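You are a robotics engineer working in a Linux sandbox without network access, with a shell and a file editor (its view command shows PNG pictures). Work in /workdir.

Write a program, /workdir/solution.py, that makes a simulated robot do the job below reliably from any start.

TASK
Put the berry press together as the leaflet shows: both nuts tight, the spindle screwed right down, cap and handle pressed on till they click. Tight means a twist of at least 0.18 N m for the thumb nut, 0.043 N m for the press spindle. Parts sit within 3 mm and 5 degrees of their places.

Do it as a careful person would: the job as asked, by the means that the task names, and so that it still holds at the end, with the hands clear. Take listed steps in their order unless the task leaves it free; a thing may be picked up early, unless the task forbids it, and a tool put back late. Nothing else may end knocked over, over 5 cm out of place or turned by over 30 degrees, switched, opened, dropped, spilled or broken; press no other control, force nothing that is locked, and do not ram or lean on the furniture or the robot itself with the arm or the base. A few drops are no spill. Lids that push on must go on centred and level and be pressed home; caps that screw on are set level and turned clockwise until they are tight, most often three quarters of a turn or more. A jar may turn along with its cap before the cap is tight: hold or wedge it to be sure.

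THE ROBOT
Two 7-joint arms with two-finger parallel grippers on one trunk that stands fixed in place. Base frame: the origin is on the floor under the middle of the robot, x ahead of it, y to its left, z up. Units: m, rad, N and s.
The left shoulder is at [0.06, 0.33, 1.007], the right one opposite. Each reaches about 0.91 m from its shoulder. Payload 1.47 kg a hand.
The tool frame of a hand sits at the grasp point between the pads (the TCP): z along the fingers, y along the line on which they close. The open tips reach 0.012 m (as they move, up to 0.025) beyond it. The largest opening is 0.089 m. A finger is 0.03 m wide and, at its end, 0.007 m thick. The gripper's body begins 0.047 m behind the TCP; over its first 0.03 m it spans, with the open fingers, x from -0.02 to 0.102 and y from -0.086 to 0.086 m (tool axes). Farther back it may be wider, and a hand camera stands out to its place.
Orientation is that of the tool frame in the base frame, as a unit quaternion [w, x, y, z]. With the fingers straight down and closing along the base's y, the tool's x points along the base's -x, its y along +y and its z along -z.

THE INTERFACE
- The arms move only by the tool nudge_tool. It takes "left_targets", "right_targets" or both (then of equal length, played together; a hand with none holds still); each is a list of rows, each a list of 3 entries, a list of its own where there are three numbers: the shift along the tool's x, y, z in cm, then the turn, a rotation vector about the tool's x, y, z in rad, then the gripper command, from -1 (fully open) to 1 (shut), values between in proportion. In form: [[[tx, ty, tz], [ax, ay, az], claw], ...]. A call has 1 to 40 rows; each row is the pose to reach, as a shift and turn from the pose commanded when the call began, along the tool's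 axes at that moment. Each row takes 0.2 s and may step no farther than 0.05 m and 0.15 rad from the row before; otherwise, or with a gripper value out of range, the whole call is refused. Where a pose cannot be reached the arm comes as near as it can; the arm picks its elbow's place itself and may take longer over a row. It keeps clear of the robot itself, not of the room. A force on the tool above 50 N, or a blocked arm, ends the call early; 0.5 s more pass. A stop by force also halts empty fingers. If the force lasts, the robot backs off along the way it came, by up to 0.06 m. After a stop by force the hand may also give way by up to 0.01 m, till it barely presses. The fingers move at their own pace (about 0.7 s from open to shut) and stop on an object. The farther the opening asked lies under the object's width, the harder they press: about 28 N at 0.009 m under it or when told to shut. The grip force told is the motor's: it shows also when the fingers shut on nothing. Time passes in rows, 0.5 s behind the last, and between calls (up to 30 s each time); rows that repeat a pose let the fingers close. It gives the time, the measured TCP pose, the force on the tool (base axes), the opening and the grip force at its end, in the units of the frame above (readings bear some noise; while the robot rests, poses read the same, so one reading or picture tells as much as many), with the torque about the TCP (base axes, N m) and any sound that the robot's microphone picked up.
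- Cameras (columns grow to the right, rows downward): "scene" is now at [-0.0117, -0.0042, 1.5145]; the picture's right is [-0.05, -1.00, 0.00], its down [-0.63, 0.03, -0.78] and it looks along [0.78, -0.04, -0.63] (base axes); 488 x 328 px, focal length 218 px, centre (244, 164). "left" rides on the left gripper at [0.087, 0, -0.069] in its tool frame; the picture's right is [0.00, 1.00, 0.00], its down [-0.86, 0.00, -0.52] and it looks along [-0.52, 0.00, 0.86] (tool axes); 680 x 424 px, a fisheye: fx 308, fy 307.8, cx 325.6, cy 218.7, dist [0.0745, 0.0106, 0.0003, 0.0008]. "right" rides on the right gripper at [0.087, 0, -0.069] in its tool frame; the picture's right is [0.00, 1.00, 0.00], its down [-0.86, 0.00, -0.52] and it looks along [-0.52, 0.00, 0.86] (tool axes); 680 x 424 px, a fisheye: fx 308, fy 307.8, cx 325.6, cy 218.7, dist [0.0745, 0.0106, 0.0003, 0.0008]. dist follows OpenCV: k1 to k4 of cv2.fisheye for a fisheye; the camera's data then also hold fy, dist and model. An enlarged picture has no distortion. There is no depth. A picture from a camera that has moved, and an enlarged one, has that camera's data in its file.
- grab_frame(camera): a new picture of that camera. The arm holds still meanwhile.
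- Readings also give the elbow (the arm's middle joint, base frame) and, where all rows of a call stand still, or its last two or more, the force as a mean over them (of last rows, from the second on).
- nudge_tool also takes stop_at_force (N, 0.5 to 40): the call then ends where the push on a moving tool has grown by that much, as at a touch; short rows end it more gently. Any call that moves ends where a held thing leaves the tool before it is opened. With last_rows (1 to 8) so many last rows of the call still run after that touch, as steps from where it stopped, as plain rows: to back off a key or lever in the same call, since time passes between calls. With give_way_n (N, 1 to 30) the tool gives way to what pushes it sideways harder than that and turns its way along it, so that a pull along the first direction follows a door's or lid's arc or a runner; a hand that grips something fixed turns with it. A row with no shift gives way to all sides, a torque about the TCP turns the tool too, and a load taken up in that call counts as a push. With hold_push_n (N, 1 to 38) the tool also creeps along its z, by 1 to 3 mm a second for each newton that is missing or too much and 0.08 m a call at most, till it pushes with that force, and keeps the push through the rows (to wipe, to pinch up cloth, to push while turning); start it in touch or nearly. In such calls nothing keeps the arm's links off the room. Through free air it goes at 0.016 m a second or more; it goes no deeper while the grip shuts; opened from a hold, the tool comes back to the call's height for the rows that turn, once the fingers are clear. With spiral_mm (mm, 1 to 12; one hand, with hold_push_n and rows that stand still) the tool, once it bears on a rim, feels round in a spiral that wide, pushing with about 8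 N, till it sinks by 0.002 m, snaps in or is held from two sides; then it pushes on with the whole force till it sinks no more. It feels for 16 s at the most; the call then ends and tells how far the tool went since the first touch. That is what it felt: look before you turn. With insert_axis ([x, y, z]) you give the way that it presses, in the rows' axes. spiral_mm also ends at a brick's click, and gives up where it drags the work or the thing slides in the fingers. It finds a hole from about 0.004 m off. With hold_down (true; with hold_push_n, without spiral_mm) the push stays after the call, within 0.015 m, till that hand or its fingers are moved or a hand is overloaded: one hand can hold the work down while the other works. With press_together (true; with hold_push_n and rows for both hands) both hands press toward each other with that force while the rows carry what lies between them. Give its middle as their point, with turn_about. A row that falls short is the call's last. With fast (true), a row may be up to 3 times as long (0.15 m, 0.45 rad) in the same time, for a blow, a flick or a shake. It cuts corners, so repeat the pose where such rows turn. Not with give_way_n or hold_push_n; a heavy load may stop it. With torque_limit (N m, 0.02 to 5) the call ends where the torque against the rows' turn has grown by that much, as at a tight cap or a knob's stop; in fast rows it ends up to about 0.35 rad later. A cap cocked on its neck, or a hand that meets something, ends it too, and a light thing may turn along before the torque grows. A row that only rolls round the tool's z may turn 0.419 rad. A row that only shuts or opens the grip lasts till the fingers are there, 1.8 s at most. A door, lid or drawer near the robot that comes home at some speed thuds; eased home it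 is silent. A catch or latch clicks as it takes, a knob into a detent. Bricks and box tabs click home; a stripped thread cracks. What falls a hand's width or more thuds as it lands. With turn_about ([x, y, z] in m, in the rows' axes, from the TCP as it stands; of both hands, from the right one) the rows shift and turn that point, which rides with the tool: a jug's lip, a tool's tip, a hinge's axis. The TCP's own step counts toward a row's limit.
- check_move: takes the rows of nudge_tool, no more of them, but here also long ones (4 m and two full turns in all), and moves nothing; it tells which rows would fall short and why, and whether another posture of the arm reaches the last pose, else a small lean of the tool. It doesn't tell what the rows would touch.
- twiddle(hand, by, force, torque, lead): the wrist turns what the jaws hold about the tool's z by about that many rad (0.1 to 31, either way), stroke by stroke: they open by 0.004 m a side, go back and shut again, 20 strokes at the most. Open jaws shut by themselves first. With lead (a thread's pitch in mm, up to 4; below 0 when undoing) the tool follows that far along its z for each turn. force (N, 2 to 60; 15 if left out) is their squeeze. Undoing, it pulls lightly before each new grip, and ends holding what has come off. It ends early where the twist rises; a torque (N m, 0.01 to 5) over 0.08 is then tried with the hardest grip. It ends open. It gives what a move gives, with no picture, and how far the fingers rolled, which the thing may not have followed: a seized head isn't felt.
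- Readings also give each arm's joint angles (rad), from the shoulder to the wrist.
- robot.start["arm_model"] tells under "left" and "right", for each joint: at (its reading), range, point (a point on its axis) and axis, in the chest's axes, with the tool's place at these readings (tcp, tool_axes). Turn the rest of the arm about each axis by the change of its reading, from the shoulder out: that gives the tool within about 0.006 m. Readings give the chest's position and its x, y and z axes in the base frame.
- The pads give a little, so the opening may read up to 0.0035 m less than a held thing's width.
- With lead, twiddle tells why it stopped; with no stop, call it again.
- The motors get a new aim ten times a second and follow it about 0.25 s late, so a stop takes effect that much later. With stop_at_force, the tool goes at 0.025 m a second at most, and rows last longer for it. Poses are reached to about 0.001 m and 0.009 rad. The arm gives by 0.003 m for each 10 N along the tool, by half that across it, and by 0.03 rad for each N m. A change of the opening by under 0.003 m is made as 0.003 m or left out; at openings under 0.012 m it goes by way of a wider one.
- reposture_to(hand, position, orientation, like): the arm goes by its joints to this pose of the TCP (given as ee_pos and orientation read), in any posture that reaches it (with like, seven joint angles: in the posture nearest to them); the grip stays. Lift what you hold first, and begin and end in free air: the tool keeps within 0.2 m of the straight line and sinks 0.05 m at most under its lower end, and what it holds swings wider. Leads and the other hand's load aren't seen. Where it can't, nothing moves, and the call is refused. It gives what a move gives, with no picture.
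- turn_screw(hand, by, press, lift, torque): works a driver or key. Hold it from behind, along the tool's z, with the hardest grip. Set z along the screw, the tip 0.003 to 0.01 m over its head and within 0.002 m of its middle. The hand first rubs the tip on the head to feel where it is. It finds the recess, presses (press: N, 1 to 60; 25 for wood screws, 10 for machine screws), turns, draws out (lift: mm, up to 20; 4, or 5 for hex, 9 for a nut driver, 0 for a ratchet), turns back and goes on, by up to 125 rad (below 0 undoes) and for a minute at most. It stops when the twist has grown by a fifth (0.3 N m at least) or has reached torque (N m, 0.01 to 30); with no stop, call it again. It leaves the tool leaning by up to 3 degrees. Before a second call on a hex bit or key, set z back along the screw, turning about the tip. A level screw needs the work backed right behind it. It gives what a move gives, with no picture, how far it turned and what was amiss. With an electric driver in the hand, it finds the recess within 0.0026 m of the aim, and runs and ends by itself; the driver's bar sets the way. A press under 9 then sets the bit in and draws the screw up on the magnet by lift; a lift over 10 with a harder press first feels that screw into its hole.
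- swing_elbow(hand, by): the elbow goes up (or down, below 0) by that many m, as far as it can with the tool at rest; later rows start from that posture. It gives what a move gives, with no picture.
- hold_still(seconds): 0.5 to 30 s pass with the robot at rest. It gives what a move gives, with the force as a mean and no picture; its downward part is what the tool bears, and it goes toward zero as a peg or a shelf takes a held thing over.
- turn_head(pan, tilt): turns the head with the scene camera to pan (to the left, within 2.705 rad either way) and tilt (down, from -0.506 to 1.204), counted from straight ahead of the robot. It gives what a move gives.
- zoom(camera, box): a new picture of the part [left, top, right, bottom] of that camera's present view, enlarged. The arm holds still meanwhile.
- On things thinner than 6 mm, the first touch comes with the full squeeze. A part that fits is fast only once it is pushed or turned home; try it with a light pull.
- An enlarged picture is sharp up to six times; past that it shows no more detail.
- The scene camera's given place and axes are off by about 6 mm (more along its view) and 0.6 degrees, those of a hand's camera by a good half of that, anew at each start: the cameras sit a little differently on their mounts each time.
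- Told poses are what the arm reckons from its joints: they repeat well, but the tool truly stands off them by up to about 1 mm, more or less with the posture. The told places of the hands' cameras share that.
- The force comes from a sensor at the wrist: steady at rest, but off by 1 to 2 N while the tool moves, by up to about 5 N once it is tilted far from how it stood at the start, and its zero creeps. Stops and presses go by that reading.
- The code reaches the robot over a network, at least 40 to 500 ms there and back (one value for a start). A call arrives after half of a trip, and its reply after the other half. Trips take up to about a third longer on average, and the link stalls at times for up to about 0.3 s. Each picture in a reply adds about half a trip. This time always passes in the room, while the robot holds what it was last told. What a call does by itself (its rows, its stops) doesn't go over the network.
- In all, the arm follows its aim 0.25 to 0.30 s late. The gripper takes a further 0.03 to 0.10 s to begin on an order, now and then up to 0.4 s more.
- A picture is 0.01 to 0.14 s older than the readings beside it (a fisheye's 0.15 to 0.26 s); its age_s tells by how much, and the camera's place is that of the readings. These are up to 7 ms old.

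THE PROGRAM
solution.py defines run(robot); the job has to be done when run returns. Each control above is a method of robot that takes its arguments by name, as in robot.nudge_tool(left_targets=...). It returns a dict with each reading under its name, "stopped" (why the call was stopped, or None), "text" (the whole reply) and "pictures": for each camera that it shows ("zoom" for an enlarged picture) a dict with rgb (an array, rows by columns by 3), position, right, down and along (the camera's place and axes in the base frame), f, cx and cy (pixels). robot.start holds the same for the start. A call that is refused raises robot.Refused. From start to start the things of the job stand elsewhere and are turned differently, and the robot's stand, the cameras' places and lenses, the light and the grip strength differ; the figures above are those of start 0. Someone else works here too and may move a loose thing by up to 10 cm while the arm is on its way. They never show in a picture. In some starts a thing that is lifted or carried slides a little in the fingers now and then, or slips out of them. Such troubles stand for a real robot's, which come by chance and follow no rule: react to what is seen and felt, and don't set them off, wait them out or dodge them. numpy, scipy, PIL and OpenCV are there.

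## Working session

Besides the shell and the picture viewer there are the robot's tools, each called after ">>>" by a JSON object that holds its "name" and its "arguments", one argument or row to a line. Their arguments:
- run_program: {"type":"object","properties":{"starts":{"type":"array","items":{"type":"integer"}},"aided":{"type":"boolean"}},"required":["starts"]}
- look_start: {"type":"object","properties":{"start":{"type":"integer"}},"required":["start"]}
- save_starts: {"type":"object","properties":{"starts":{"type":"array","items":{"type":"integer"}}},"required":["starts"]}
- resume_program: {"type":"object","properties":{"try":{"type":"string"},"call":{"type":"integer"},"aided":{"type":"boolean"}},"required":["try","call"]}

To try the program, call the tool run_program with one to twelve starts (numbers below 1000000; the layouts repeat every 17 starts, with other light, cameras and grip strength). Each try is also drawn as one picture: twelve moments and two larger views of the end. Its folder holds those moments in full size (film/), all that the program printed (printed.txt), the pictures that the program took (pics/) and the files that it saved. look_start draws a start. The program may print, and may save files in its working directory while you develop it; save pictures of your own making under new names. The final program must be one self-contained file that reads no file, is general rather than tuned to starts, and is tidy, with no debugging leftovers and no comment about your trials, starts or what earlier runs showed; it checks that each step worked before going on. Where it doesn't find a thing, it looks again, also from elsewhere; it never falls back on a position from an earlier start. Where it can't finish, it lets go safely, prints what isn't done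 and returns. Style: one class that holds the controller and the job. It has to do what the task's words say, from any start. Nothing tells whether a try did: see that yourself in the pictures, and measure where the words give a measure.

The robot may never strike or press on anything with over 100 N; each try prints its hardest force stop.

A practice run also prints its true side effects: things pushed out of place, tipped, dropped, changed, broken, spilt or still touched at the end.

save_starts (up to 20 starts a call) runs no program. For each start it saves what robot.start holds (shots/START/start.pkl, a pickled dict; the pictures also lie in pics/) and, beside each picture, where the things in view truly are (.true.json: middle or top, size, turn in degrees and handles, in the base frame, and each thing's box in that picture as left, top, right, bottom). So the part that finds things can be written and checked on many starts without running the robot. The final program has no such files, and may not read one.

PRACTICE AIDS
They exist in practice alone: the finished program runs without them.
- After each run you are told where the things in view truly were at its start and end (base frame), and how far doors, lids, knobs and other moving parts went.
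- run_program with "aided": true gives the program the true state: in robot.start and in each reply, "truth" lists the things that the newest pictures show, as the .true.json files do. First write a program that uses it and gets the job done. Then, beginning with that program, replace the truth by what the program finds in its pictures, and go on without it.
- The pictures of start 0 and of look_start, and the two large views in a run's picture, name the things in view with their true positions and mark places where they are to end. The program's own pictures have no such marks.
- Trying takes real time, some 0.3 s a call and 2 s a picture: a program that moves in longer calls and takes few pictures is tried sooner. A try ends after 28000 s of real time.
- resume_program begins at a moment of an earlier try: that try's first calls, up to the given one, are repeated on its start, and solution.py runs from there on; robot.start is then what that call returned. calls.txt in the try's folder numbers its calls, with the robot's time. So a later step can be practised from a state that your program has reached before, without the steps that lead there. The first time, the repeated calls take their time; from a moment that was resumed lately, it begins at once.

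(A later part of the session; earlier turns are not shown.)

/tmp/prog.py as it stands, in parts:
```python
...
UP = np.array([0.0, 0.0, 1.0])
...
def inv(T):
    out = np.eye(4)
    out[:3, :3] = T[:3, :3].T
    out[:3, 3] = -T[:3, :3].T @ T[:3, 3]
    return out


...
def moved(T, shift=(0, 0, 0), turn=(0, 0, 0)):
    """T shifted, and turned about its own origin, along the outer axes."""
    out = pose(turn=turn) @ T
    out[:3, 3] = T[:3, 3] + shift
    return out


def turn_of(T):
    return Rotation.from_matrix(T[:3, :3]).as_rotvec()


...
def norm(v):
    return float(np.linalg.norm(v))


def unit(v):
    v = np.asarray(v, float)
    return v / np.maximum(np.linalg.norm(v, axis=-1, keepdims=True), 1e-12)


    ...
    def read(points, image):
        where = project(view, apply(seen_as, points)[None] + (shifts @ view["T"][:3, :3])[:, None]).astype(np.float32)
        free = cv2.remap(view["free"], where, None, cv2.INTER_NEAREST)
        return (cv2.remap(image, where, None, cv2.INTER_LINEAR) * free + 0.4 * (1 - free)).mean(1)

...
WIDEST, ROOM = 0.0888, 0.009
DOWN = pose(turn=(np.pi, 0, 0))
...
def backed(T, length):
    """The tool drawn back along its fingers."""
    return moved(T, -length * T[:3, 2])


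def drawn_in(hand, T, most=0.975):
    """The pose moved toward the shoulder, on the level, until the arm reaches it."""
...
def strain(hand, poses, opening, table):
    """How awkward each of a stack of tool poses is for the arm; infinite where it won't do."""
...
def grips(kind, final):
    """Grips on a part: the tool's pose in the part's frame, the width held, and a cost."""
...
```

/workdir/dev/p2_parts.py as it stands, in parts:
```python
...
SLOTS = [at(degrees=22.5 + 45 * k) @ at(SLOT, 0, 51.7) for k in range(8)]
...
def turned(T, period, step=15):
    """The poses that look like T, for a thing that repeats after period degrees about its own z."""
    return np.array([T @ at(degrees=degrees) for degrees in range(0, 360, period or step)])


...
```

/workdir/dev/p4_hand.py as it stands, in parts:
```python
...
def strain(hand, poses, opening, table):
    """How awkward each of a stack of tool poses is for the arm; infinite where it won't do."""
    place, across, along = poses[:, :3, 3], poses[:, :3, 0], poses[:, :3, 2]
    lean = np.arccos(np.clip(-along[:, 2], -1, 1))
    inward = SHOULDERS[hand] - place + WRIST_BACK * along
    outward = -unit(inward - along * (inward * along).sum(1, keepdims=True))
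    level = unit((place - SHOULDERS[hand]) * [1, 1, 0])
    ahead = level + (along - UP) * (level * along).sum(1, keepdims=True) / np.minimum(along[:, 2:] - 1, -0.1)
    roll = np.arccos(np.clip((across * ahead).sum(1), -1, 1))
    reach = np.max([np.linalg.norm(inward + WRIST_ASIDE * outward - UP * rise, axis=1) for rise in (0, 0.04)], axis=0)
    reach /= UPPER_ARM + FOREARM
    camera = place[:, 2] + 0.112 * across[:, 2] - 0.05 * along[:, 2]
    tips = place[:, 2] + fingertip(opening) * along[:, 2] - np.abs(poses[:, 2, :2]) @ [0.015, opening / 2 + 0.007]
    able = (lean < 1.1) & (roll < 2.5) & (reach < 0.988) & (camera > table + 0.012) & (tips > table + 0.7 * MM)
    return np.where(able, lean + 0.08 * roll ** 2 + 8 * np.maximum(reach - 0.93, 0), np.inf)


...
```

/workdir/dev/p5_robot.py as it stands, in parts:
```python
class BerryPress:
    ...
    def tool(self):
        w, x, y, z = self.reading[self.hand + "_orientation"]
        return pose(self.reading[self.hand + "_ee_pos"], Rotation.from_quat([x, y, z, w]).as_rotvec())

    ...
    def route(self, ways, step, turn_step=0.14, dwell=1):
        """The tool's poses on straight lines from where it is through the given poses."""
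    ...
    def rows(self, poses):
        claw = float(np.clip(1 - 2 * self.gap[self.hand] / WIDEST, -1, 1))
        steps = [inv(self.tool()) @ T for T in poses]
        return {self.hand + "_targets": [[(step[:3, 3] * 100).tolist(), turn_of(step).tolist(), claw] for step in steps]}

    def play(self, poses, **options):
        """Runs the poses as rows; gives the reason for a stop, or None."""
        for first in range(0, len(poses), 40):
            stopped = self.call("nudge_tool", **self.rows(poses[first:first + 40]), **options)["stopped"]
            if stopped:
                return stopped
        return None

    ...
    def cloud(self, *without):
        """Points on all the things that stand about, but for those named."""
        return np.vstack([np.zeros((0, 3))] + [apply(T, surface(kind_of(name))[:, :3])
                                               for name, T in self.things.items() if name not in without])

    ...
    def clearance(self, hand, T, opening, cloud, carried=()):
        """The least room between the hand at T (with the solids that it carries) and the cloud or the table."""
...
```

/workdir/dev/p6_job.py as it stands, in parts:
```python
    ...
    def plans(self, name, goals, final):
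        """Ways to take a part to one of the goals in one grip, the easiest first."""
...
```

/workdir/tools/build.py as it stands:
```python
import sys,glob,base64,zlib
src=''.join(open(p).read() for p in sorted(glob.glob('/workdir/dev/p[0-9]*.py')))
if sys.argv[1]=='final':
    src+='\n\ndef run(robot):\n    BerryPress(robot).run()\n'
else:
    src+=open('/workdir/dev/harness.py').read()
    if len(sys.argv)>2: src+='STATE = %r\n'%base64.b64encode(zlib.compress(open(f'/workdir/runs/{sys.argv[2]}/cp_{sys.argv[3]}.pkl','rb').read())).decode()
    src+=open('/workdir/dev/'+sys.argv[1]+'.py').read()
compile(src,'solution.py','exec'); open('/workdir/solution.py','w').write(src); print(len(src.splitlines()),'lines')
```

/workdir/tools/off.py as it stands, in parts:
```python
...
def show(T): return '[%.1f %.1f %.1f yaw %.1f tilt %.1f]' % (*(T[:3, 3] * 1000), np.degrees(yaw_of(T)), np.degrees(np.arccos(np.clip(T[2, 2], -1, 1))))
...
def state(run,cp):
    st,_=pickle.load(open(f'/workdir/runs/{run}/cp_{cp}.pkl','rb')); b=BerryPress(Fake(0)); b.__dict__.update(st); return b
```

```bash
cd /workdir; grep -v "nudge_tool\|picture\|^>\|check every" runs/015_start0/log.txt | cut -c1-170 | head -120
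```

```text
    fit sieve [461.9 48.4 741.0 yaw -29.7 tilt 0.2] 0.80
    fit sieve [461.7 48.5 740.6 yaw -29.4 tilt 0.5] 0.84
< locate cpu 0.1  sieve [461.7 48.5 740.6 yaw -29.4 tilt 0.5] d [0.85 0.40 -0.69 | 0.24 0.46 0.59]
< take cpu 1.5  held [-0.34 -0.00 52.21 | -180.00 -0.00 -0.00]
< let_go cpu 0.0  sieve [475.3 200.1 740.6 yaw -0.2 tilt 0.3] d 
    fit pan [679.3 79.6 740.0 yaw -89.2 tilt 0.0] 0.92
    fit pan [679.3 79.6 740.0 yaw -89.2 tilt 0.0] 0.92
< locate cpu 0.1  pan [679.3 79.6 740.0 yaw -89.2 tilt 0.0] d [1.46 -1.77 0.04 | -0.01 -0.03 -0.52]
    fit pan [541.1 30.8 740.0 yaw -90.1 tilt 0.0] 0.93
    fit pan [541.1 30.8 740.0 yaw -90.1 tilt 0.0] 0.92
< locate cpu 0.1  pan [541.1 30.8 740.0 yaw -90.1 tilt 0.0] d [0.35 -1.20 -0.04 | 0.03 0.04 -0.86]
< pull_pan cpu 2.5  pan [541.1 30.8 740.0 yaw -90.1 tilt 0.0] d [-136.69 -50.57 -0.01 | 0.02 0.01 -1.38]
CHECKPOINT 57 pulled t=166 cpu 6
    fit sieve [476.1 198.8 740.4 yaw 45.5 tilt 0.3] 0.78
    fit sieve [476.0 198.6 740.0 yaw 46.1 tilt 0.4] 0.83
< locate cpu 0.1  sieve [476.0 198.6 740.0 yaw 46.1 tilt 0.4] d [0.71 -1.48 -0.59 | -0.44 0.12 1.36]
< take cpu 1.3  held [-0.34 -0.00 53.39 | -180.00 -0.00 -0.00]
< fetch cpu 1.3  held [-0.34 -0.00 53.39 | -180.00 -0.00 -0.00]
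    load [-1.30 -0.13 -0.75 | -0.38 0.59 0.00] 0.70
< check_load cpu 0.1 0.7034382759949223 
    load [-1.07 -0.10 -0.58 | -0.33 0.51 0.00] 0.64
< check_load cpu 0.1 0.6407484950762898 
    fit pan [540.5 30.5 739.5 yaw -90.0 tilt 0.1] 0.89
    fit pan [540.5 30.5 739.5 yaw -90.0 tilt 0.1] 0.89
< locate cpu 0.1  pan [540.5 30.5 739.5 yaw -90.0 tilt 0.1] d [-0.60 -0.26 -0.45 | -0.08 0.10 0.06]
OFF sieve [0.61 0.35 0.37 | 0.48 -0.08 0.06]
< lower_into cpu 1.5 0.0003713656896322526 pan [540.5 30.5 739.5 yaw -90.0 tilt 0.1] d [-0.60 -0.26 -0.45 | -0.08 0.10 0.06]
< let_go cpu 0.0  sieve [440.8 31.3 784.1 yaw 45.0 tilt 0.5] d 
CHECKPOINT 72 sieve t=198 cpu 9
    fit stave 1 [682.1 281.8 745.3 yaw 6.3 tilt 0.1] 0.94
    fit stave 1 [682.1 281.8 745.3 yaw 6.3 tilt 0.1] 0.94
< locate cpu 0.0  stave 1 [682.1 281.8 745.3 yaw 6.3 tilt 0.1] d [0.52 -0.90 -0.02 | 0.02 -0.03 0.02]
< take cpu 1.1  held [-0.47 -0.00 101.99 | -127.28 127.28 0.00]
< fetch cpu 1.1  held [-0.47 -0.00 101.99 | -127.28 127.28 0.00]
    load [0.15 1.85 -0.84 | -0.16 -0.00 0.03] 0.85
< check_load cpu 0.0 0.8483308344782935 
    load [0.08 0.89 1.64 | 0.62 -0.11 0.00] 0.80
< check_load cpu 0.0 0.7951901929049875 
    fit pan [540.2 32.2 739.5 yaw -89.5 tilt 0.1] 0.95
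    fit pan [540.3 32.2 739.5 yaw -89.5 tilt 0.1] 0.95
< locate cpu 0.1  pan [540.3 32.2 739.5 yaw -89.5 tilt 0.1] d [-0.27 1.71 -0.06 | 0.13 -0.08 0.48]
OFF stave 1 [-0.26 -0.95 0.27 | -0.12 -0.20 -0.10]
< lower_into cpu 2.7 0.00027076604388021064 pan [540.3 32.2 739.5 yaw -89.5 tilt 0.1] d [-0.27 1.71 -0.06 | 0.13 -0.08 0.48]
< let_go cpu 0.0  stave 1 [561.6 82.3 791.5 yaw 67.9 tilt 0.3] d 
CHECKPOINT 88 stave 1 t=233 cpu 13
    fit stave 2 [676.6 333.9 745.3 yaw -173.7 tilt 0.1] 0.96
    fit stave 2 [676.6 333.9 745.4 yaw -173.7 tilt 0.1] 0.96
< locate cpu 0.0  stave 2 [676.6 333.9 745.4 yaw -173.7 tilt 0.1] d [0.66 -0.60 0.09 | 0.10 -0.03 0.02]
< take cpu 1.5  held [-0.32 -0.00 102.23 | -127.28 -127.28 -0.00]
< fetch cpu 1.5  held [-0.32 -0.00 102.23 | -127.28 -127.28 -0.00]
    load [0.09 -0.99 -0.91 | 0.43 -0.10 -0.03] 0.88
< check_load cpu 0.0 0.8837287279623829 
    load [0.13 -0.78 -0.39 | 0.22 0.00 0.00] 0.77
< check_load cpu 0.0 0.7655568115055597 
    fit pan [540.2 31.7 739.7 yaw -89.6 tilt 0.1] 0.92
    fit pan [540.2 31.7 739.7 yaw -89.5 tilt 0.1] 0.92
< locate cpu 0.1  pan [540.2 31.7 739.7 yaw -89.5 tilt 0.1] d [-0.05 -0.48 0.23 | -0.20 -0.00 -0.00]
OFF stave 2 [0.19 0.14 -0.28 | 0.02 -0.09 0.04]
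< lower_into cpu 3.8 -0.0002847307239921548 pan [540.2 31.7 739.7 yaw -89.5 tilt 0.1] d [-0.05 -0.48 0.23 | -0.20 -0.00 -0.00]
< let_go cpu 0.0  stave 2 [519.7 -19.2 791.3 yaw -112.0 tilt 0.2] d 
CHECKPOINT 103 stave 2 t=267 cpu 18
    fit stave 3 [670.9 385.4 745.2 yaw 6.4 tilt 0.1] 0.93
    fit stave 3 [670.9 385.4 745.2 yaw 6.3 tilt 0.1] 0.95
< locate cpu 0.0  stave 3 [670.9 385.4 745.2 yaw 6.3 tilt 0.1] d [0.66 -0.90 0.01 | 0.06 -0.02 0.02]
< take cpu 2.3  held [0.32 -0.00 102.45 | -127.28 127.28 0.00]
< fetch cpu 2.3  held [0.32 -0.00 102.45 | -127.28 127.28 0.00]
    load [-0.12 0.92 -0.76 | -0.76 0.09 -0.02] 0.87
< check_load cpu 0.0 0.8661115433875523 
    load [-0.32 0.57 0.21 | -0.06 0.14 -0.03] 0.87
< check_load cpu 0.0 0.8678074088870822 
    fit pan [540.3 32.1 740.0 yaw -89.6 tilt 0.1] 0.93
    fit pan [540.3 32.2 740.0 yaw -89.6 tilt 0.1] 0.93
< locate cpu 0.1  pan [540.3 32.2 740.0 yaw -89.6 tilt 0.1] d [0.13 0.43 0.26 | 0.20 -0.16 -0.09]
OFF stave 3 [0.39 -0.43 -0.97 | 0.12 -0.05 -0.02]
< lower_into cpu 2.7 -0.0009681894030431071 pan [540.3 32.2 740.0 yaw -89.6 tilt 0.1] d [0.13 0.43 0.26 | 0.20 -0.16 -0.09]
< let_go cpu 0.0  stave 3 [591.2 53.1 790.8 yaw 22.8 tilt 0.2] d 
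CHECKPOINT 118 stave 3 t=300 cpu 24
    fit stave 4 [665.0 438.6 745.2 yaw -174.3 tilt 0.1] 0.94
    fit stave 4 [665.1 438.5 745.2 yaw -174.2 tilt 0.2] 0.92
< locate cpu 0.0  stave 4 [665.1 438.5 745.2 yaw -174.2 tilt 0.2] d [0.53 0.40 0.04 | -0.09 -0.03 -0.49]
< take cpu 0.8  held [-0.27 -0.00 102.87 | -127.28 127.28 0.00]
< fetch cpu 0.8  held [-0.27 -0.00 102.87 | -127.28 127.28 0.00]
    load [-0.36 0.85 -0.65 | -0.64 0.12 -0.03] 0.80
< check_load cpu 0.0 0.800497516708228 
    load [-0.16 0.38 0.71 | -0.13 0.03 -0.00] 0.55
< check_load cpu 0.0 0.5526052885370428 
    fit pan [540.5 32.7 739.5 yaw -89.5 tilt 0.1] 0.90
    fit pan [540.5 32.7 739.5 yaw -89.5 tilt 0.1] 0.90
< locate cpu 0.1  pan [540.5 32.7 739.5 yaw -89.5 tilt 0.1] d [0.12 0.53 -0.51 | 0.04 0.17 0.11]
OFF stave 4 [-0.56 0.04 -0.04 | 0.25 0.17 -0.01]
< lower_into cpu 4.5 -4.498935695584905e-05 pan [540.5 32.7 739.5 yaw -89.5 tilt 0.1] d [0.12 0.53 -0.51 | 0.04 0.17 0.11]
< let_go cpu 0.0  stave 4 [519.3 82.5 791.2 yaw 113.0 tilt 0.3] d 
CHECKPOINT 133 stave 4 t=336 cpu 29
    fit stave 5 [741.8 288.9 745.2 yaw -173.7 tilt 0.1] 0.90
    fit stave 5 [741.9 288.8 745.1 yaw -173.7 tilt 0.2] 0.89
< locate cpu 0.1  stave 5 [741.9 288.8 745.1 yaw -173.7 tilt 0.2] d [0.41 -0.55 -0.08 | -0.10 -0.06 -0.00]
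< take cpu 1.6  held [-0.23 -0.00 101.37 | -127.28 -127.28 -0.00]
< fetch cpu 1.6  held [-0.23 -0.00 101.37 | -127.28 -127.28 -0.00]
    load [0.37 -0.37 -0.58 | 0.76 -0.21 -0.04] 0.84
< check_load cpu 0.0 0.8408022976976068 
    load [0.23 -0.21 -0.13 | 0.56 -0.09 -0.00] 0.89
< check_load cpu 0.0 0.8860308314803375 
    fit pan [540.4 32.5 739.8 yaw -89.5 tilt 0.0] 0.94
    fit pan [540.4 32.5 739.8 yaw -89.5 tilt 0.0] 0.94
< locate cpu 0.1  pan [540.4 32.5 739.8 yaw -89.5 tilt 0.0] d [-0.03 -0.18 0.36 | -0.14 -0.02 0.01]
OFF stave 5 [0.42 0.13 -0.43 | 0.12 -0.10 0.45]
< lower_into cpu 2.8 -0.0004316392795646884 pan [540.4 32.5 739.8 yaw -89.5 tilt 0.0] d [-0.03 -0.18 0.36 | -0.14 -0.02 0.01]
< let_go cpu 0.0  stave 5 [562.1 -18.2 791.1 yaw -66.6 tilt 0.2] d 
CHECKPOINT 148 stave 5 t=371 cpu 33
    fit stave 6 [736.2 340.4 745.2 yaw -173.6 tilt 0.1] 0.95
    fit stave 6 [736.3 340.4 745.3 yaw -173.6 tilt 0.1] 0.95
< locate cpu 0.0  stave 6 [736.3 340.4 745.3 yaw -173.6 tilt 0.1] d [0.50 -0.69 0.13 | 0.11 -0.02 0.11]
< take cpu 1.1  held [0.43 -0.00 101.90 | -127.28 -127.28 -0.00]
< fetch cpu 1.1  held [0.43 -0.00 101.90 | -127.28 -127.28 -0.00]
    load [0.18 -0.08 -0.84 | 0.94 -0.13 -0.02] 0.86
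< check_load cpu 0.0 0.8573701318923177 
    load [0.10 -0.00 -0.63 | 0.76 -0.02 -0.02] 0.90
< check_load cpu 0.0 0.8986121482841823 
    fit pan [539.5 31.8 739.8 yaw -89.5 tilt 0.1] 0.84
    fit pan [539.4 31.8 739.8 yaw -89.5 tilt 0.2] 0.84
```

View /workdir/runs/015_start0/film.png

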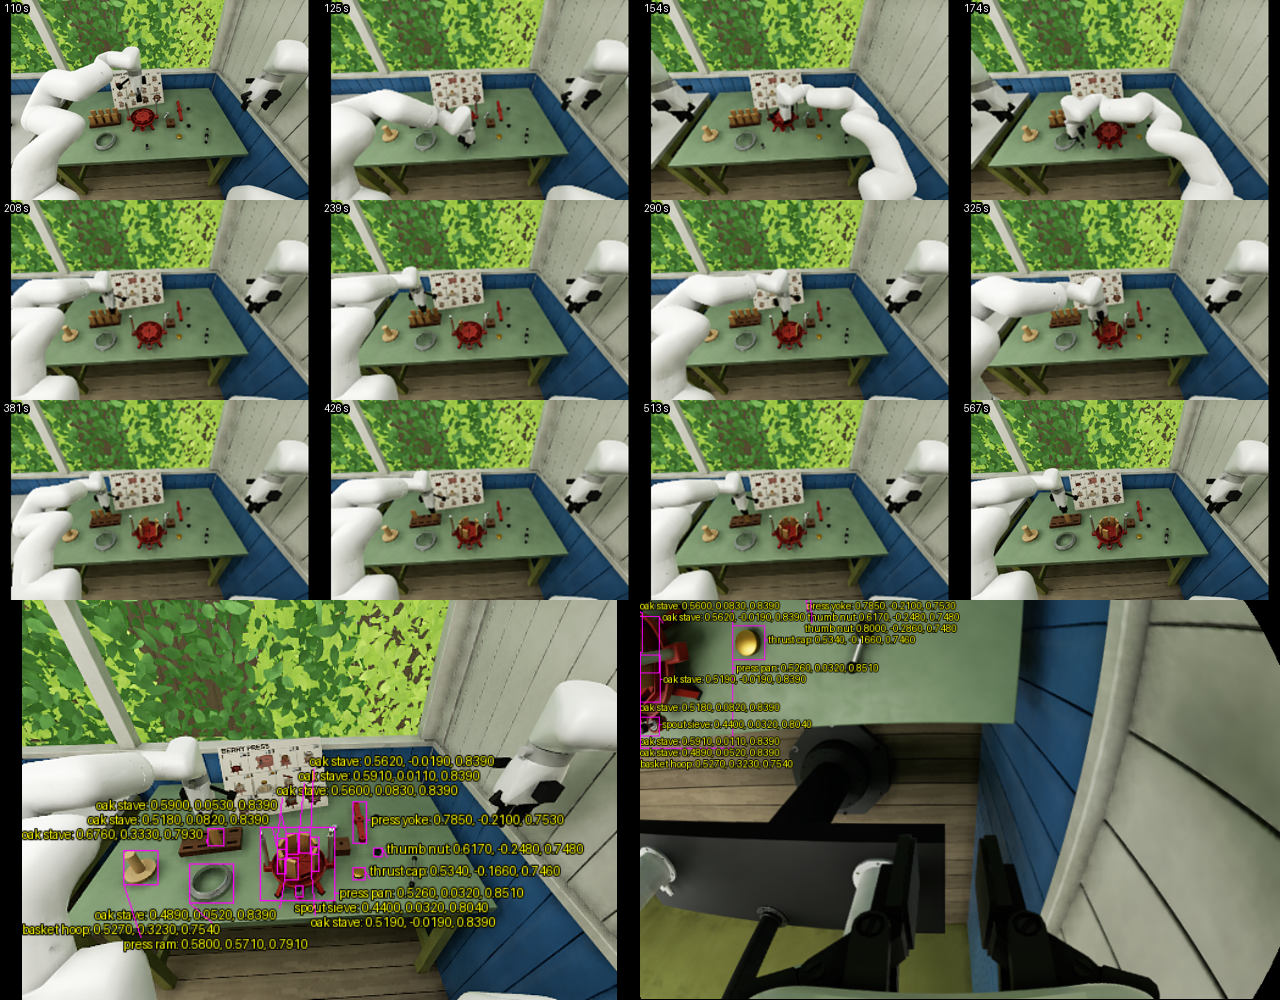

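```bash
cd /workdir; grep -n "CHECKPOINT\|check " runs/015_start0/log.txt | tail -22 | cut -c1-220; cat > tools/t3.py <<'EOF'
from off import *
b=state('015_start0',sys.argv[1]); name='stave 8'
seats=[s for s in SLOTS if all(norm((s - f)[:2, 3]) > 0.01 for n, f in b.fitted.items())]
goals=np.vstack([turned(b.things['pan']@s,180) for s in seats]); cloud=b.cloud(name)
for grip,w,c in grips('stave',True):
    for g,s in zip(goals,strain('left',goals@grip,w+ROOM,b.table)):
        print(show(g@grip@DOWN),'%.2f'%s,[round(b.clearance('left',backed(g@grip,k),w+ROOM,cloud)*1000,1) for k in (0,.03,.06)])
EOF
python3 tools/t3.py $(grep CHECKPOINT runs/015_start0/log.txt | tail -1 | cut -d' ' -f2)
```

```text
81:CHECKPOINT 72 sieve t=198 cpu 9
85:  #74 check every row is in reach
121:CHECKPOINT 88 stave 1 t=233 cpu 13
124:  #89 check every row is in reach
160:CHECKPOINT 103 stave 2 t=267 cpu 18
163:  #104 check every row is in reach
199:CHECKPOINT 118 stave 3 t=300 cpu 24
202:  #119 check every row is in reach
238:CHECKPOINT 133 stave 4 t=336 cpu 29
241:  #134 check every row is in reach
277:CHECKPOINT 148 stave 5 t=371 cpu 33
280:  #149 check every row is in reach
316:CHECKPOINT 163 stave 6 t=406 cpu 39
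319:  #164 check left hand would fall short: row 8, 9 (row 8: joint 7 at its end (1 is at the shoulder); short by 0.018 m and 0.96 rad; another posture of the arm reaches the last pose)
320:  #165 check left hand would fall short: row 8, 9 (row 8: joint 7 at its end (1 is at the shoulder); short by 0.018 m and 0.96 rad; another posture of the arm reaches the last pose)
324:  #166 check every row is in reach
357:  #180 check every row is in reach
393:CHECKPOINT 194 stave 7 t=467 cpu 45
399:  #195 check every row is in reach
435:  #209 check every row is in reach
471:  #223 check every row is in reach
507:  #237 check every row is in reach
[489.8 11.2 893.0 yaw -66.8 tilt 0.2] 0.03 [np.float64(-12.7), np.float64(12.3), np.float64(42.3)]
[489.8 11.2 893.0 yaw 113.2 tilt 0.2] inf [np.float64(8.4), np.float64(14.9), np.float64(78.8)]
[489.8 11.2 893.0 yaw 113.2 tilt 0.2] inf [np.float64(8.4), np.float64(14.9), np.float64(78.8)]
[489.8 11.2 893.0 yaw -66.8 tilt 0.2] 0.03 [np.float64(-12.7), np.float64(12.3), np.float64(42.3)]
```

```bash
cd /workdir; sed -n 312,395p runs/015_start0/log.txt | grep "nudge\|check " | cut -c1-190; cat > tools/t3.py <<'EOF'
from off import *
b=state('015_start0',163); name='stave 7'
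seats=[s for s in SLOTS if all(norm((s - f)[:2, 3]) > 0.01 for n, f in b.fitted.items())]
goals=np.vstack([turned(b.things['pan']@s,180) for s in seats])
for hand,start,grip,width,goal in b.plans(name,goals,True):
    print(hand,show(start@grip@DOWN),show(goal@grip@DOWN))
    over = [drawn_in(hand, moved(T @ grip, UP * 0.1)) for T in (start, goal)]
    for T in b.route([over[0], start @ grip, over[0], over[1], goal @ grip],0.3,0.7,dwell=0): print('   ',show(T@DOWN),np.degrees(turn_of(inv(b.tool())@T)))
    break
EOF
python3 tools/t3.py
```

```text
  #162 t=404 nudge_tool left n=2  pos [489.2, 52.8, 892.9] F [0.3, 0.6, 0.4] M [-0.1, 0.05, -0.01] op 20.8 q 0.2 0.2 0.4 2.0 -0.1 0.9 -1.3
  #163 t=406 nudge_tool left n=4  pos [489.2, 52.5, 943.4] F [0.5, 0.4, 0.3] M [-0.06, 0.07, 0.0] op 20.8 q 0.2 0.2 0.4 1.9 -0.1 1.1 -1.3
  #164 check left hand would fall short: row 8, 9 (row 8: joint 7 at its end (1 is at the shoulder); short by 0.018 m and 0.96 rad; another posture of the arm reaches the last pose)
  #165 check left hand would fall short: row 8, 9 (row 8: joint 7 at its end (1 is at the shoulder); short by 0.018 m and 0.96 rad; another posture of the arm reaches the last pose)
  #166 check every row is in reach
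  #167 t=415 nudge_tool left n=17  pos [730.0, 392.7, 905.4] F [0.5, 1.0, 0.5] M [-0.16, 0.08, -0.01] op 18.2 q -0.1 0.8 0.1 1.0 -0.1 1.3 -1.5
  #169 t=417 nudge_tool left n=3  pos [731.0, 392.4, 877.4] F [0.6, 0.5, 0.4] M [-0.08, 0.1, 0.01] op 18.2 q -0.1 0.8 0.1 1.1 -0.1 1.2 -1.5
  #170 t=419 nudge_tool left n=7 {'stop_at_force': 5} pos [730.7, 391.9, 847.5] F [0.5, 0.8, 0.0] M [-0.12, 0.09, 0.0] op 18.2 q -0.1 0.8 0.1 1.2 -0.1 1.1 -1.5
  #171 t=421 nudge_tool left n=2  pos [730.9, 391.8, 848.0] F [0.7, 0.8, 0.0] M [-0.13, 0.11, 0.0] op 9.9 q -0.1 0.8 0.1 1.2 -0.1 1.1 -1.5
  #172 t=423 nudge_tool left n=4  pos [730.6, 392.1, 877.7] F [0.1, 0.7, 0.0] M [-0.11, 0.03, 0.01] op 9.9 q -0.1 0.8 0.1 1.1 -0.1 1.2 -1.5
  #173 t=426 nudge_tool left n=8  pos [681.7, 282.7, 881.9] F [0.1, 0.7, -0.1] M [-0.12, 0.01, 0.0] op 9.9 q -0.0 0.6 0.1 1.5 -0.1 1.1 -1.3
  #176 t=429 nudge_tool left n=3  pos [683.0, 281.2, 871.9] F [0.5, 0.7, -0.2] M [-0.11, 0.07, 0.0] op 9.9 q -0.0 0.6 0.1 1.4 -0.1 1.1 -1.3
  #177 t=433 nudge_tool left n=19 {'stop_at_force': 4} pos [683.3, 280.9, 848.0] F [0.4, 0.6, 0.7] M [-0.11, 0.06, 0.01] op 9.9 q -0.0 0.7 0.1 1.5 -0.1 1.0 -1.3 STOP row 16 (left hand): aske
  #178 t=434 nudge_tool left n=2  pos [683.3, 280.8, 848.0] F [0.4, 0.6, 0.2] M [-0.1, 0.06, 0.01] op 20.8 q -0.0 0.7 0.1 1.5 -0.1 1.0 -1.3
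  #179 t=436 nudge_tool left n=4  pos [682.9, 281.3, 898.2] F [0.3, 1.1, -0.3] M [-0.16, 0.04, 0.01] op 20.8 q -0.0 0.6 0.1 1.4 -0.1 1.1 -1.3
  #180 check every row is in reach
  #181 t=438 nudge_tool left n=2  pos [683.6, 280.2, 907.0] F [0.7, 0.8, 0.0] M [-0.11, 0.11, 0.01] op 18.2 q -0.0 0.6 0.1 1.4 -0.1 1.2 -1.3
  #183 t=441 nudge_tool left n=3  pos [682.8, 281.3, 877.3] F [0.3, 0.6, -0.4] M [-0.11, 0.04, -0.01] op 18.2 q -0.0 0.6 0.1 1.4 -0.1 1.1 -1.3
  #184 t=443 nudge_tool left n=7 {'stop_at_force': 5} pos [682.5, 282.2, 847.5] F [0.5, 0.5, 0.2] M [-0.07, 0.08, 0.02] op 18.2 q -0.0 0.6 0.1 1.5 -0.1 1.0 -1.3
  #185 t=445 nudge_tool left n=2  pos [682.5, 282.2, 847.5] F [0.4, 0.9, -0.1] M [-0.14, 0.07, 0.01] op 9.9 q -0.0 0.6 0.1 1.5 -0.1 1.0 -1.3
  #186 t=447 nudge_tool left n=4  pos [682.2, 282.1, 887.1] F [0.7, 0.8, -0.1] M [-0.12, 0.1, -0.01] op 9.9 q -0.0 0.6 0.1 1.4 -0.1 1.1 -1.3
  #188 t=456 nudge_tool left n=29  pos [591.6, 10.3, 925.5] F [0.4, 0.7, -0.1] M [-0.12, 0.07, 0.01] op 9.9 q 0.6 0.6 -0.1 1.4 0.1 1.2 1.7
  #191 t=459 nudge_tool left n=2  pos [590.3, 11.9, 917.6] F [0.8, 1.0, -0.1] M [-0.14, 0.13, 0.02] op 9.9 q 0.6 0.5 -0.1 1.4 0.1 1.2 1.7
  #192 t=463 nudge_tool left n=18 {'stop_at_force': 4} pos [591.1, 11.6, 893.6] F [0.0, 0.4, -0.1] M [-0.17, 0.04, 0.01] op 9.9 q 0.6 0.6 -0.1 1.5 0.1 1.1 1.7 STOP row 15 (left hand): asked
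  #193 t=465 nudge_tool left n=2  pos [591.0, 11.6, 893.5] F [0.2, 0.9, -0.2] M [-0.16, 0.04, 0.01] op 20.8 q 0.6 0.6 -0.1 1.5 0.1 1.1 1.7
  #194 t=467 nudge_tool left n=4  pos [590.9, 12.3, 943.4] F [-0.1, 0.7, 0.0] M [-0.13, 0.01, 0.0] op 20.8 q 0.6 0.5 -0.1 1.4 0.1 1.2 1.7
left [730.3 393.0 847.1 yaw -83.7 tilt 0.1] [590.7 11.4 893.4 yaw 68.0 tilt 0.2]
    [609.7 222.7 945.3 yaw -97.9 tilt 0.1] [  0.0461   0.1173 -14.1463]
    [730.3 393.0 947.1 yaw -83.7 tilt 0.1] [  0.063    0.2461 -28.2927]
    [730.3 393.0 847.1 yaw -83.7 tilt 0.1] [  0.063    0.2461 -28.2927]
    [730.3 393.0 947.1 yaw -83.7 tilt 0.1] [  0.063    0.2461 -28.2927]
    [695.4 297.6 958.7 yaw -45.8 tilt 0.1] [ -0.0358   0.2532 -66.2331]
    [660.5 202.2 970.3 yaw -7.8 tilt 0.1] [  -0.137     0.2307 -104.1736]
    [625.6 106.8 981.8 yaw 30.1 tilt 0.2] [  -0.2377    0.1749 -142.114 ]
    [590.7 11.4 993.4 yaw 68.0 tilt 0.2] [  0.334   -0.0779 179.9449]
    [590.7 11.4 893.4 yaw 68.0 tilt 0.2] [  0.334   -0.0779 179.9449]
```

```bash
cd /workdir; sed -n '72,76p;192,196p' runs/015_start0/calls.txt; wc -l runs/015_start0/calls.txt; python3 - <<'EOF'
p='/workdir/dev/p5_robot.py'; s=open(p).read()
old=s[s.index("        steps = [inv(self.tool()) @ T for T in poses]"):s.index("    def play(")]
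new='''        rows, turn = [], np.zeros(3)
        for step in inv(self.tool()) @ np.array(poses):
            short = turn_of(step)
            turn = min(short, short - 2 * np.pi * unit(short), key=lambda option: norm(option - turn))
            rows.append([(step[:3, 3] * 100).tolist(), turn.tolist(), claw])
        return {self.hand + "_targets": rows}

'''
s=s.replace(old,new); open(p,'w').write(s)
EOF
sed -i 's/(roll < 2.5)/(roll < 2.8)/' dev/p4_hand.py; python3 tools/build.py e9 015_start0 194
```

```text
72 197.5 s nudge_tool
73 201.8 s nudge_tool
74 202.2 s check_move
75 206.0 s nudge_tool
76 206.5 s zoom
192 463.2 s nudge_tool
193 464.8 s nudge_tool
194 466.6 s nudge_tool
195 467.4 s check_move
196 471.5 s nudge_tool
250 runs/015_start0/calls.txt
1414 lines
```

>>> {"name": "resume_program", "arguments": {
  "try": "015_start0",
  "call": 194
}}

```text
start 0: the program ran to its end; ended at 587 s after 47 calls; force stops 0; side effects: none; picture: runs/016_start0/film.png
truly, at the start (base frame, m): press pan middle [0.664, 0.081, 0.851], turned -89.0 degrees; spout sieve middle [0.461, 0.048, 0.76], turned -172.0 degrees; oak stave middle [0.665, 0.437, 0.793], turned -84.0 degrees; oak stave middle [0.671, 0.386, 0.793], turned -84.0 degrees; oak stave middle [0.677, 0.334, 0.793], turned -84.0 degrees; oak stave middle [0.682, 0.282, 0.793], turned -84.0 degrees; oak stave middle [0.725, 0.444, 0.793], turned -84.0 degrees; oak stave middle [0.731, 0.392, 0.793], turned -84.0 degrees; oak stave middle [0.736, 0.341, 0.793], turned -84.0 degrees; oak stave middle [0.742, 0.289, 0.793], turned -84.0 degrees; basket hoop middle [0.527, 0.323, 0.754], turned 83.0 degrees; press ram middle [0.58, 0.571, 0.791], turned 131.0 degrees; press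 yoke middle [0.785, -0.21, 0.753], turned 178.0 degrees; thrust cap middle [0.534, -0.166, 0.746], turned -107.0 degrees; thumb nut middle [0.617, -0.248, 0.748], turned -50.0 degrees; thumb nut middle [0.8, -0.286, 0.748], turned 149.0 degrees
truly, at the end (base frame, m): press pan middle [0.526, 0.032, 0.851], turned -90.0 degrees; spout sieve middle [0.44, 0.032, 0.804], turned -144.0 degrees; oak stave middle [0.518, 0.082, 0.839], turned -157.0 degrees; oak stave middle [0.591, 0.054, 0.84], turned -67.0 degrees; oak stave middle [0.519, -0.019, 0.839], turned -22.0 degrees; oak stave middle [0.56, 0.083, 0.839], turned -22.0 degrees; oak stave middle [0.489, 0.011, 0.839], turned -67.0 degrees; oak stave middle [0.591, 0.011, 0.839], turned 68.0 degrees; oak stave middle [0.489, 0.052, 0.839], turned -112.0 degrees; oak stave middle [0.562, -0.019, 0.839], turned 23.0 degrees; basket hoop middle [0.541, 0.031, 0.888], turned 54.0 degrees; press ram middle [0.541, 0.031, 0.863], turned 72.0 degrees; press yoke middle [0.785, -0.21, 0.753], turned 178.0 degrees; thrust cap middle [0.534, -0.166, 0.746], turned -107.0 degrees; thumb nut middle [0.617, -0.248, 0.748], turned -50.0 degrees; thumb nut middle [0.8, -0.286, 0.748], turned 149.0 degrees
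stave 8 rise 0.1
hoop rise 3.5
ram rise -2.0
```

```bash
cd /workdir; grep -v "picture\|^>\|check every" runs/016_start0/log.txt | cut -c1-170 | tail -n +22 | head -70
```

```text
< lower_into cpu 4.8 0.00014227781008735452 pan [539.3 32.8 739.3 yaw -89.6 tilt 0.2] d [-1.32 0.44 -0.11 | 0.17 0.37 -0.36]
  #208 t=499 nudge_tool left n=2  pos [489.8, 12.7, 893.2] F [0.4, 0.5, 0.0] M [-0.08, 0.06, 0.0] op 20.8 q 0.7 0.3 -0.0 1.9 0.0 1.0 2.6
  #209 t=501 nudge_tool left n=4  pos [489.8, 12.0, 943.5] F [0.3, 0.3, -0.4] M [-0.07, 0.08, 0.0] op 20.8 q 0.7 0.2 -0.0 1.8 0.0 1.1 2.6
< let_go cpu 0.0  stave 8 [490.2 10.6 791.3 yaw -157.0 tilt 0.3] d 
CHECKPOINT 209 stave 8 t=501 cpu 6
  #211 t=510 nudge_tool left n=24  pos [526.9, 374.6, 842.7] F [0.3, 0.9, 0.2] M [-0.14, 0.05, 0.01] op 13.9 q 0.2 0.2 -0.3 2.2 0.1 0.8 -0.2
    fit hoop [527.5 323.6 739.5 yaw 0.1 tilt 0.1] 0.64
    fit hoop [527.5 323.6 739.5 yaw 0.1 tilt 0.2] 0.64
< locate cpu 0.1  hoop [527.5 323.6 739.5 yaw 0.1 tilt 0.2] d [1.27 0.05 -0.93 | -0.04 0.04 0.07]
  #213 t=512 nudge_tool left n=3  pos [527.0, 373.8, 812.7] F [0.2, 0.5, 0.0] M [-0.07, 0.04, 0.01] op 13.9 q 0.2 0.2 -0.3 2.2 0.1 0.7 -0.2
  #214 t=515 nudge_tool left n=7 {'stop_at_force': 5} pos [527.6, 374.3, 782.4] F [0.2, 0.6, 0.0] M [-0.09, 0.06, 0.01] op 13.9 q 0.3 0.3 -0.3 2.2 0.2 0.6 -0.2
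  #215 t=516 nudge_tool left n=2  pos [527.4, 374.1, 783.0] F [-0.1, 0.6, 1.5] M [-0.32, 0.07, -0.02] op 6.3 q 0.2 0.3 -0.3 2.2 0.2 0.6 -0.2
< take cpu 3.1  held [0.05 50.60 43.49 | -180.00 -0.00 -0.00]
  #216 t=518 nudge_tool left n=4  pos [527.8, 373.5, 822.6] F [0.2, 0.6, -0.8] M [-0.05, 0.05, 0.0] op 5.0 q 0.3 0.2 -0.4 2.2 0.1 0.7 -0.2
< fetch cpu 3.1  held [0.05 50.60 43.49 | -180.00 -0.00 -0.00]
    load [0.53 -0.24 -2.35 | 0.03 1.25 -0.00] 0.21
< check_load cpu 0.1 0.2092523770702778 
  #218 t=527 nudge_tool left n=18  pos [564.0, 77.5, 942.2] F [0.5, 0.8, -1.1] M [-0.08, 0.06, 0.0] op 5.0 q 0.6 0.3 -0.1 1.7 0.1 1.1 -0.1
    load [2.05 -0.31 -1.39 | 0.07 0.39 -0.00] 0.25
< check_load cpu 0.1 0.24794429555496794 
    fit pan [540.3 32.1 739.4 yaw -89.6 tilt 0.1] 0.80
    fit pan [540.4 32.1 739.3 yaw -89.7 tilt 0.2] 0.80
< locate cpu 0.1  pan [540.4 32.1 739.3 yaw -89.7 tilt 0.2] d [1.10 -0.66 0.03 | 0.18 -0.33 -0.05]
  #221 t=530 nudge_tool left n=2  pos [565.4, 74.9, 934.3] F [0.0, 0.8, -0.9] M [-0.08, -0.03, 0.0] op 5.0 q 0.6 0.4 -0.1 1.7 0.0 1.1 -0.1
  #222 t=533 nudge_tool left n=16 {'stop_at_force': 4} pos [564.8, 75.7, 919.2] F [0.6, 0.3, 1.3] M [-0.27, 0.19, 0.02] op 5.9 q 0.6 0.4 -0.1 1.7 0.1 1.1 -0.1 STOP row 11
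OFF hoop [-0.11 -0.55 4.21 | -0.81 -0.01 0.12]
< lower_into cpu 3.4 0.0034831574726291725 pan [540.4 32.1 739.3 yaw -89.7 tilt 0.2] d [1.10 -0.66 0.03 | 0.18 -0.33 -0.05]
  #223 t=534 nudge_tool left n=2  pos [564.6, 75.4, 918.2] F [0.1, 0.8, -0.3] M [-0.15, 0.02, 0.0] op 16.8 q 0.6 0.4 -0.1 1.7 0.0 1.1 -0.1
  #224 t=536 nudge_tool left n=4  pos [564.7, 75.7, 968.1] F [0.2, 0.3, 0.0] M [-0.06, 0.04, 0.01] op 16.8 q 0.6 0.3 -0.1 1.6 0.0 1.2 -0.1
< let_go cpu 0.0  hoop [539.7 31.3 876.2 yaw -29.5 tilt 0.6] d 
CHECKPOINT 224 hoop t=536 cpu 13
  #226 t=544 nudge_tool left n=21  pos [575.5, 571.2, 902.5] F [0.4, 0.5, 0.2] M [-0.08, 0.05, 0.0] op 41.9 q 0.0 0.4 -0.5 1.7 0.2 1.1 -0.1
    fit ram [579.0 571.2 739.3 yaw 30.1 tilt 0.1] 0.58
    fit ram [578.9 571.2 738.7 yaw 30.2 tilt 0.1] 0.69
< locate cpu 0.0  ram [578.9 571.2 738.7 yaw 30.2 tilt 0.1] d [0.01 -0.62 -1.17 | -0.10 -0.00 0.04]
  #228 t=547 nudge_tool left n=3  pos [579.6, 571.2, 869.2] F [0.2, 0.7, 0.2] M [-0.12, 0.05, 0.02] op 41.9 q -0.0 0.5 -0.5 1.7 0.3 1.0 -0.1
  #229 t=549 nudge_tool left n=7 {'stop_at_force': 5} pos [578.9, 570.7, 838.5] F [0.3, 0.6, -0.1] M [-0.09, 0.05, 0.01] op 41.9 q -0.0 0.5 -0.5 1.8 0.3 0.9 -0.1
  #230 t=551 nudge_tool left n=2  pos [578.8, 571.6, 839.4] F [0.2, 0.2, 0.5] M [-0.2, 0.09, 0.03] op 31.4 q -0.0 0.5 -0.5 1.8 0.3 0.9 -0.1
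< take cpu 2.6  held [-0.25 -0.00 100.67 | -180.00 -0.00 -0.00]
  #231 t=553 nudge_tool left n=4  pos [578.9, 571.3, 879.0] F [0.5, 1.0, -1.4] M [-0.15, 0.08, 0.0] op 31.4 q -0.0 0.5 -0.5 1.7 0.3 1.0 -0.1
< fetch cpu 2.6  held [-0.25 -0.00 100.67 | -180.00 -0.00 -0.00]
    load [1.19 0.02 0.15 | 0.08 -0.42 0.00] 0.66
< check_load cpu 0.0 0.6642117260193102 
  #233 t=563 nudge_tool left n=23  pos [539.4, 32.1, 1014.7] F [-0.1, 0.5, -1.5] M [-0.09, -0.01, 0.0] op 31.4 q 0.6 0.3 -0.1 1.5 0.0 1.3 0.0
    load [1.34 0.03 0.42 | -0.08 -0.25 -0.00] 0.74
< check_load cpu 0.0 0.7360058499078675 
    fit pan [540.0 32.3 740.2 yaw -89.5 tilt 0.0] 0.91
    fit pan [540.0 32.3 740.2 yaw -89.4 tilt 0.1] 0.91
< locate cpu 0.1  pan [540.0 32.3 740.2 yaw -89.4 tilt 0.1] d [-0.43 0.13 0.90 | -0.23 0.18 0.23]
  #236 t=566 nudge_tool left n=2  pos [540.6, 32.1, 1006.4] F [-0.1, 0.7, -1.6] M [-0.11, 0.0, 0.0] op 31.4 q 0.6 0.3 -0.1 1.5 0.0 1.3 0.0
  #237 t=575 nudge_tool left n=40 {'stop_at_force': 4} pos [541.4, 31.9, 927.1] F [0.3, 0.7, -1.2] M [-0.11, 0.06, 0.0] op 31.4 q 0.6 0.4 -0.1 1.7 0.0 1.1 0.0
  #238 t=578 nudge_tool left n=13 {'stop_at_force': 4} pos [540.2, 31.5, 911.4] F [0.6, 0.7, -0.3] M [-0.07, -0.05, -0.01] op 31.4 q 0.6 0.4 -0.1 1.7 0.0 1.0 0.0 STOP row
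OFF ram [0.42 -1.01 -2.00 | -0.16 -0.08 0.01]
< lower_into cpu 4.6 -0.0019952615667367946 pan [540.0 32.3 740.2 yaw -89.4 tilt 0.1] d [-0.43 0.13 0.90 | -0.23 0.18 0.23]
  #239 t=580 nudge_tool left n=2  pos [540.2, 31.5, 911.5] F [0.1, 0.8, -0.3] M [-0.15, 0.02, 0.01] op 42.9 q 0.6 0.4 -0.1 1.7 0.0 1.0 0.0
  #240 t=582 nudge_tool left n=4  pos [539.5, 32.5, 961.3] F [-0.1, 1.1, -0.2] M [-0.18, 0.0, 0.01] op 42.9 q 0.6 0.3 -0.1 1.6 0.0 1.2 0.0
< let_go cpu 0.0  ram [539.9 31.2 810.7 yaw -29.4 tilt 0.2] d 
CHECKPOINT 240 ram t=582 cpu 20
  #241 t=586 nudge_tool left n=14  pos [418.9, 462.3, 1096.3] F [0.4, 0.7, -0.2] M [-0.14, 0.06, 0.0] op 42.9 q 0.2 -0.4 -0.5 2.0 -0.2 1.5 -0.2
```

```bash
cd /workdir; grep -n picture runs/016_start0/log.txt | tr '\n' ' '; python3 tools/lv.py runs/016_start0 3 0.62 $(grep picture runs/016_start0/log.txt | awk '{print $3}' | sed -n '5,8p;10p;12p')
```

```text
6:  #197 picture 50 left f=1445 17:  #202 picture 51 left f=910 23:  #204 picture 52 left f=910 27:  #205 picture 53 left f=341 45:  #212 picture 54 left f=713 56:  #217 picture 55 left f=461 62:  #219 picture 56 left f=461 66:  #220 picture 57 left f=344 84:  #227 picture 58 left f=1081 95:  #232 picture 59 left f=686 101:  #234 picture 60 left f=686 105:  #235 picture 61 left f=485 
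```

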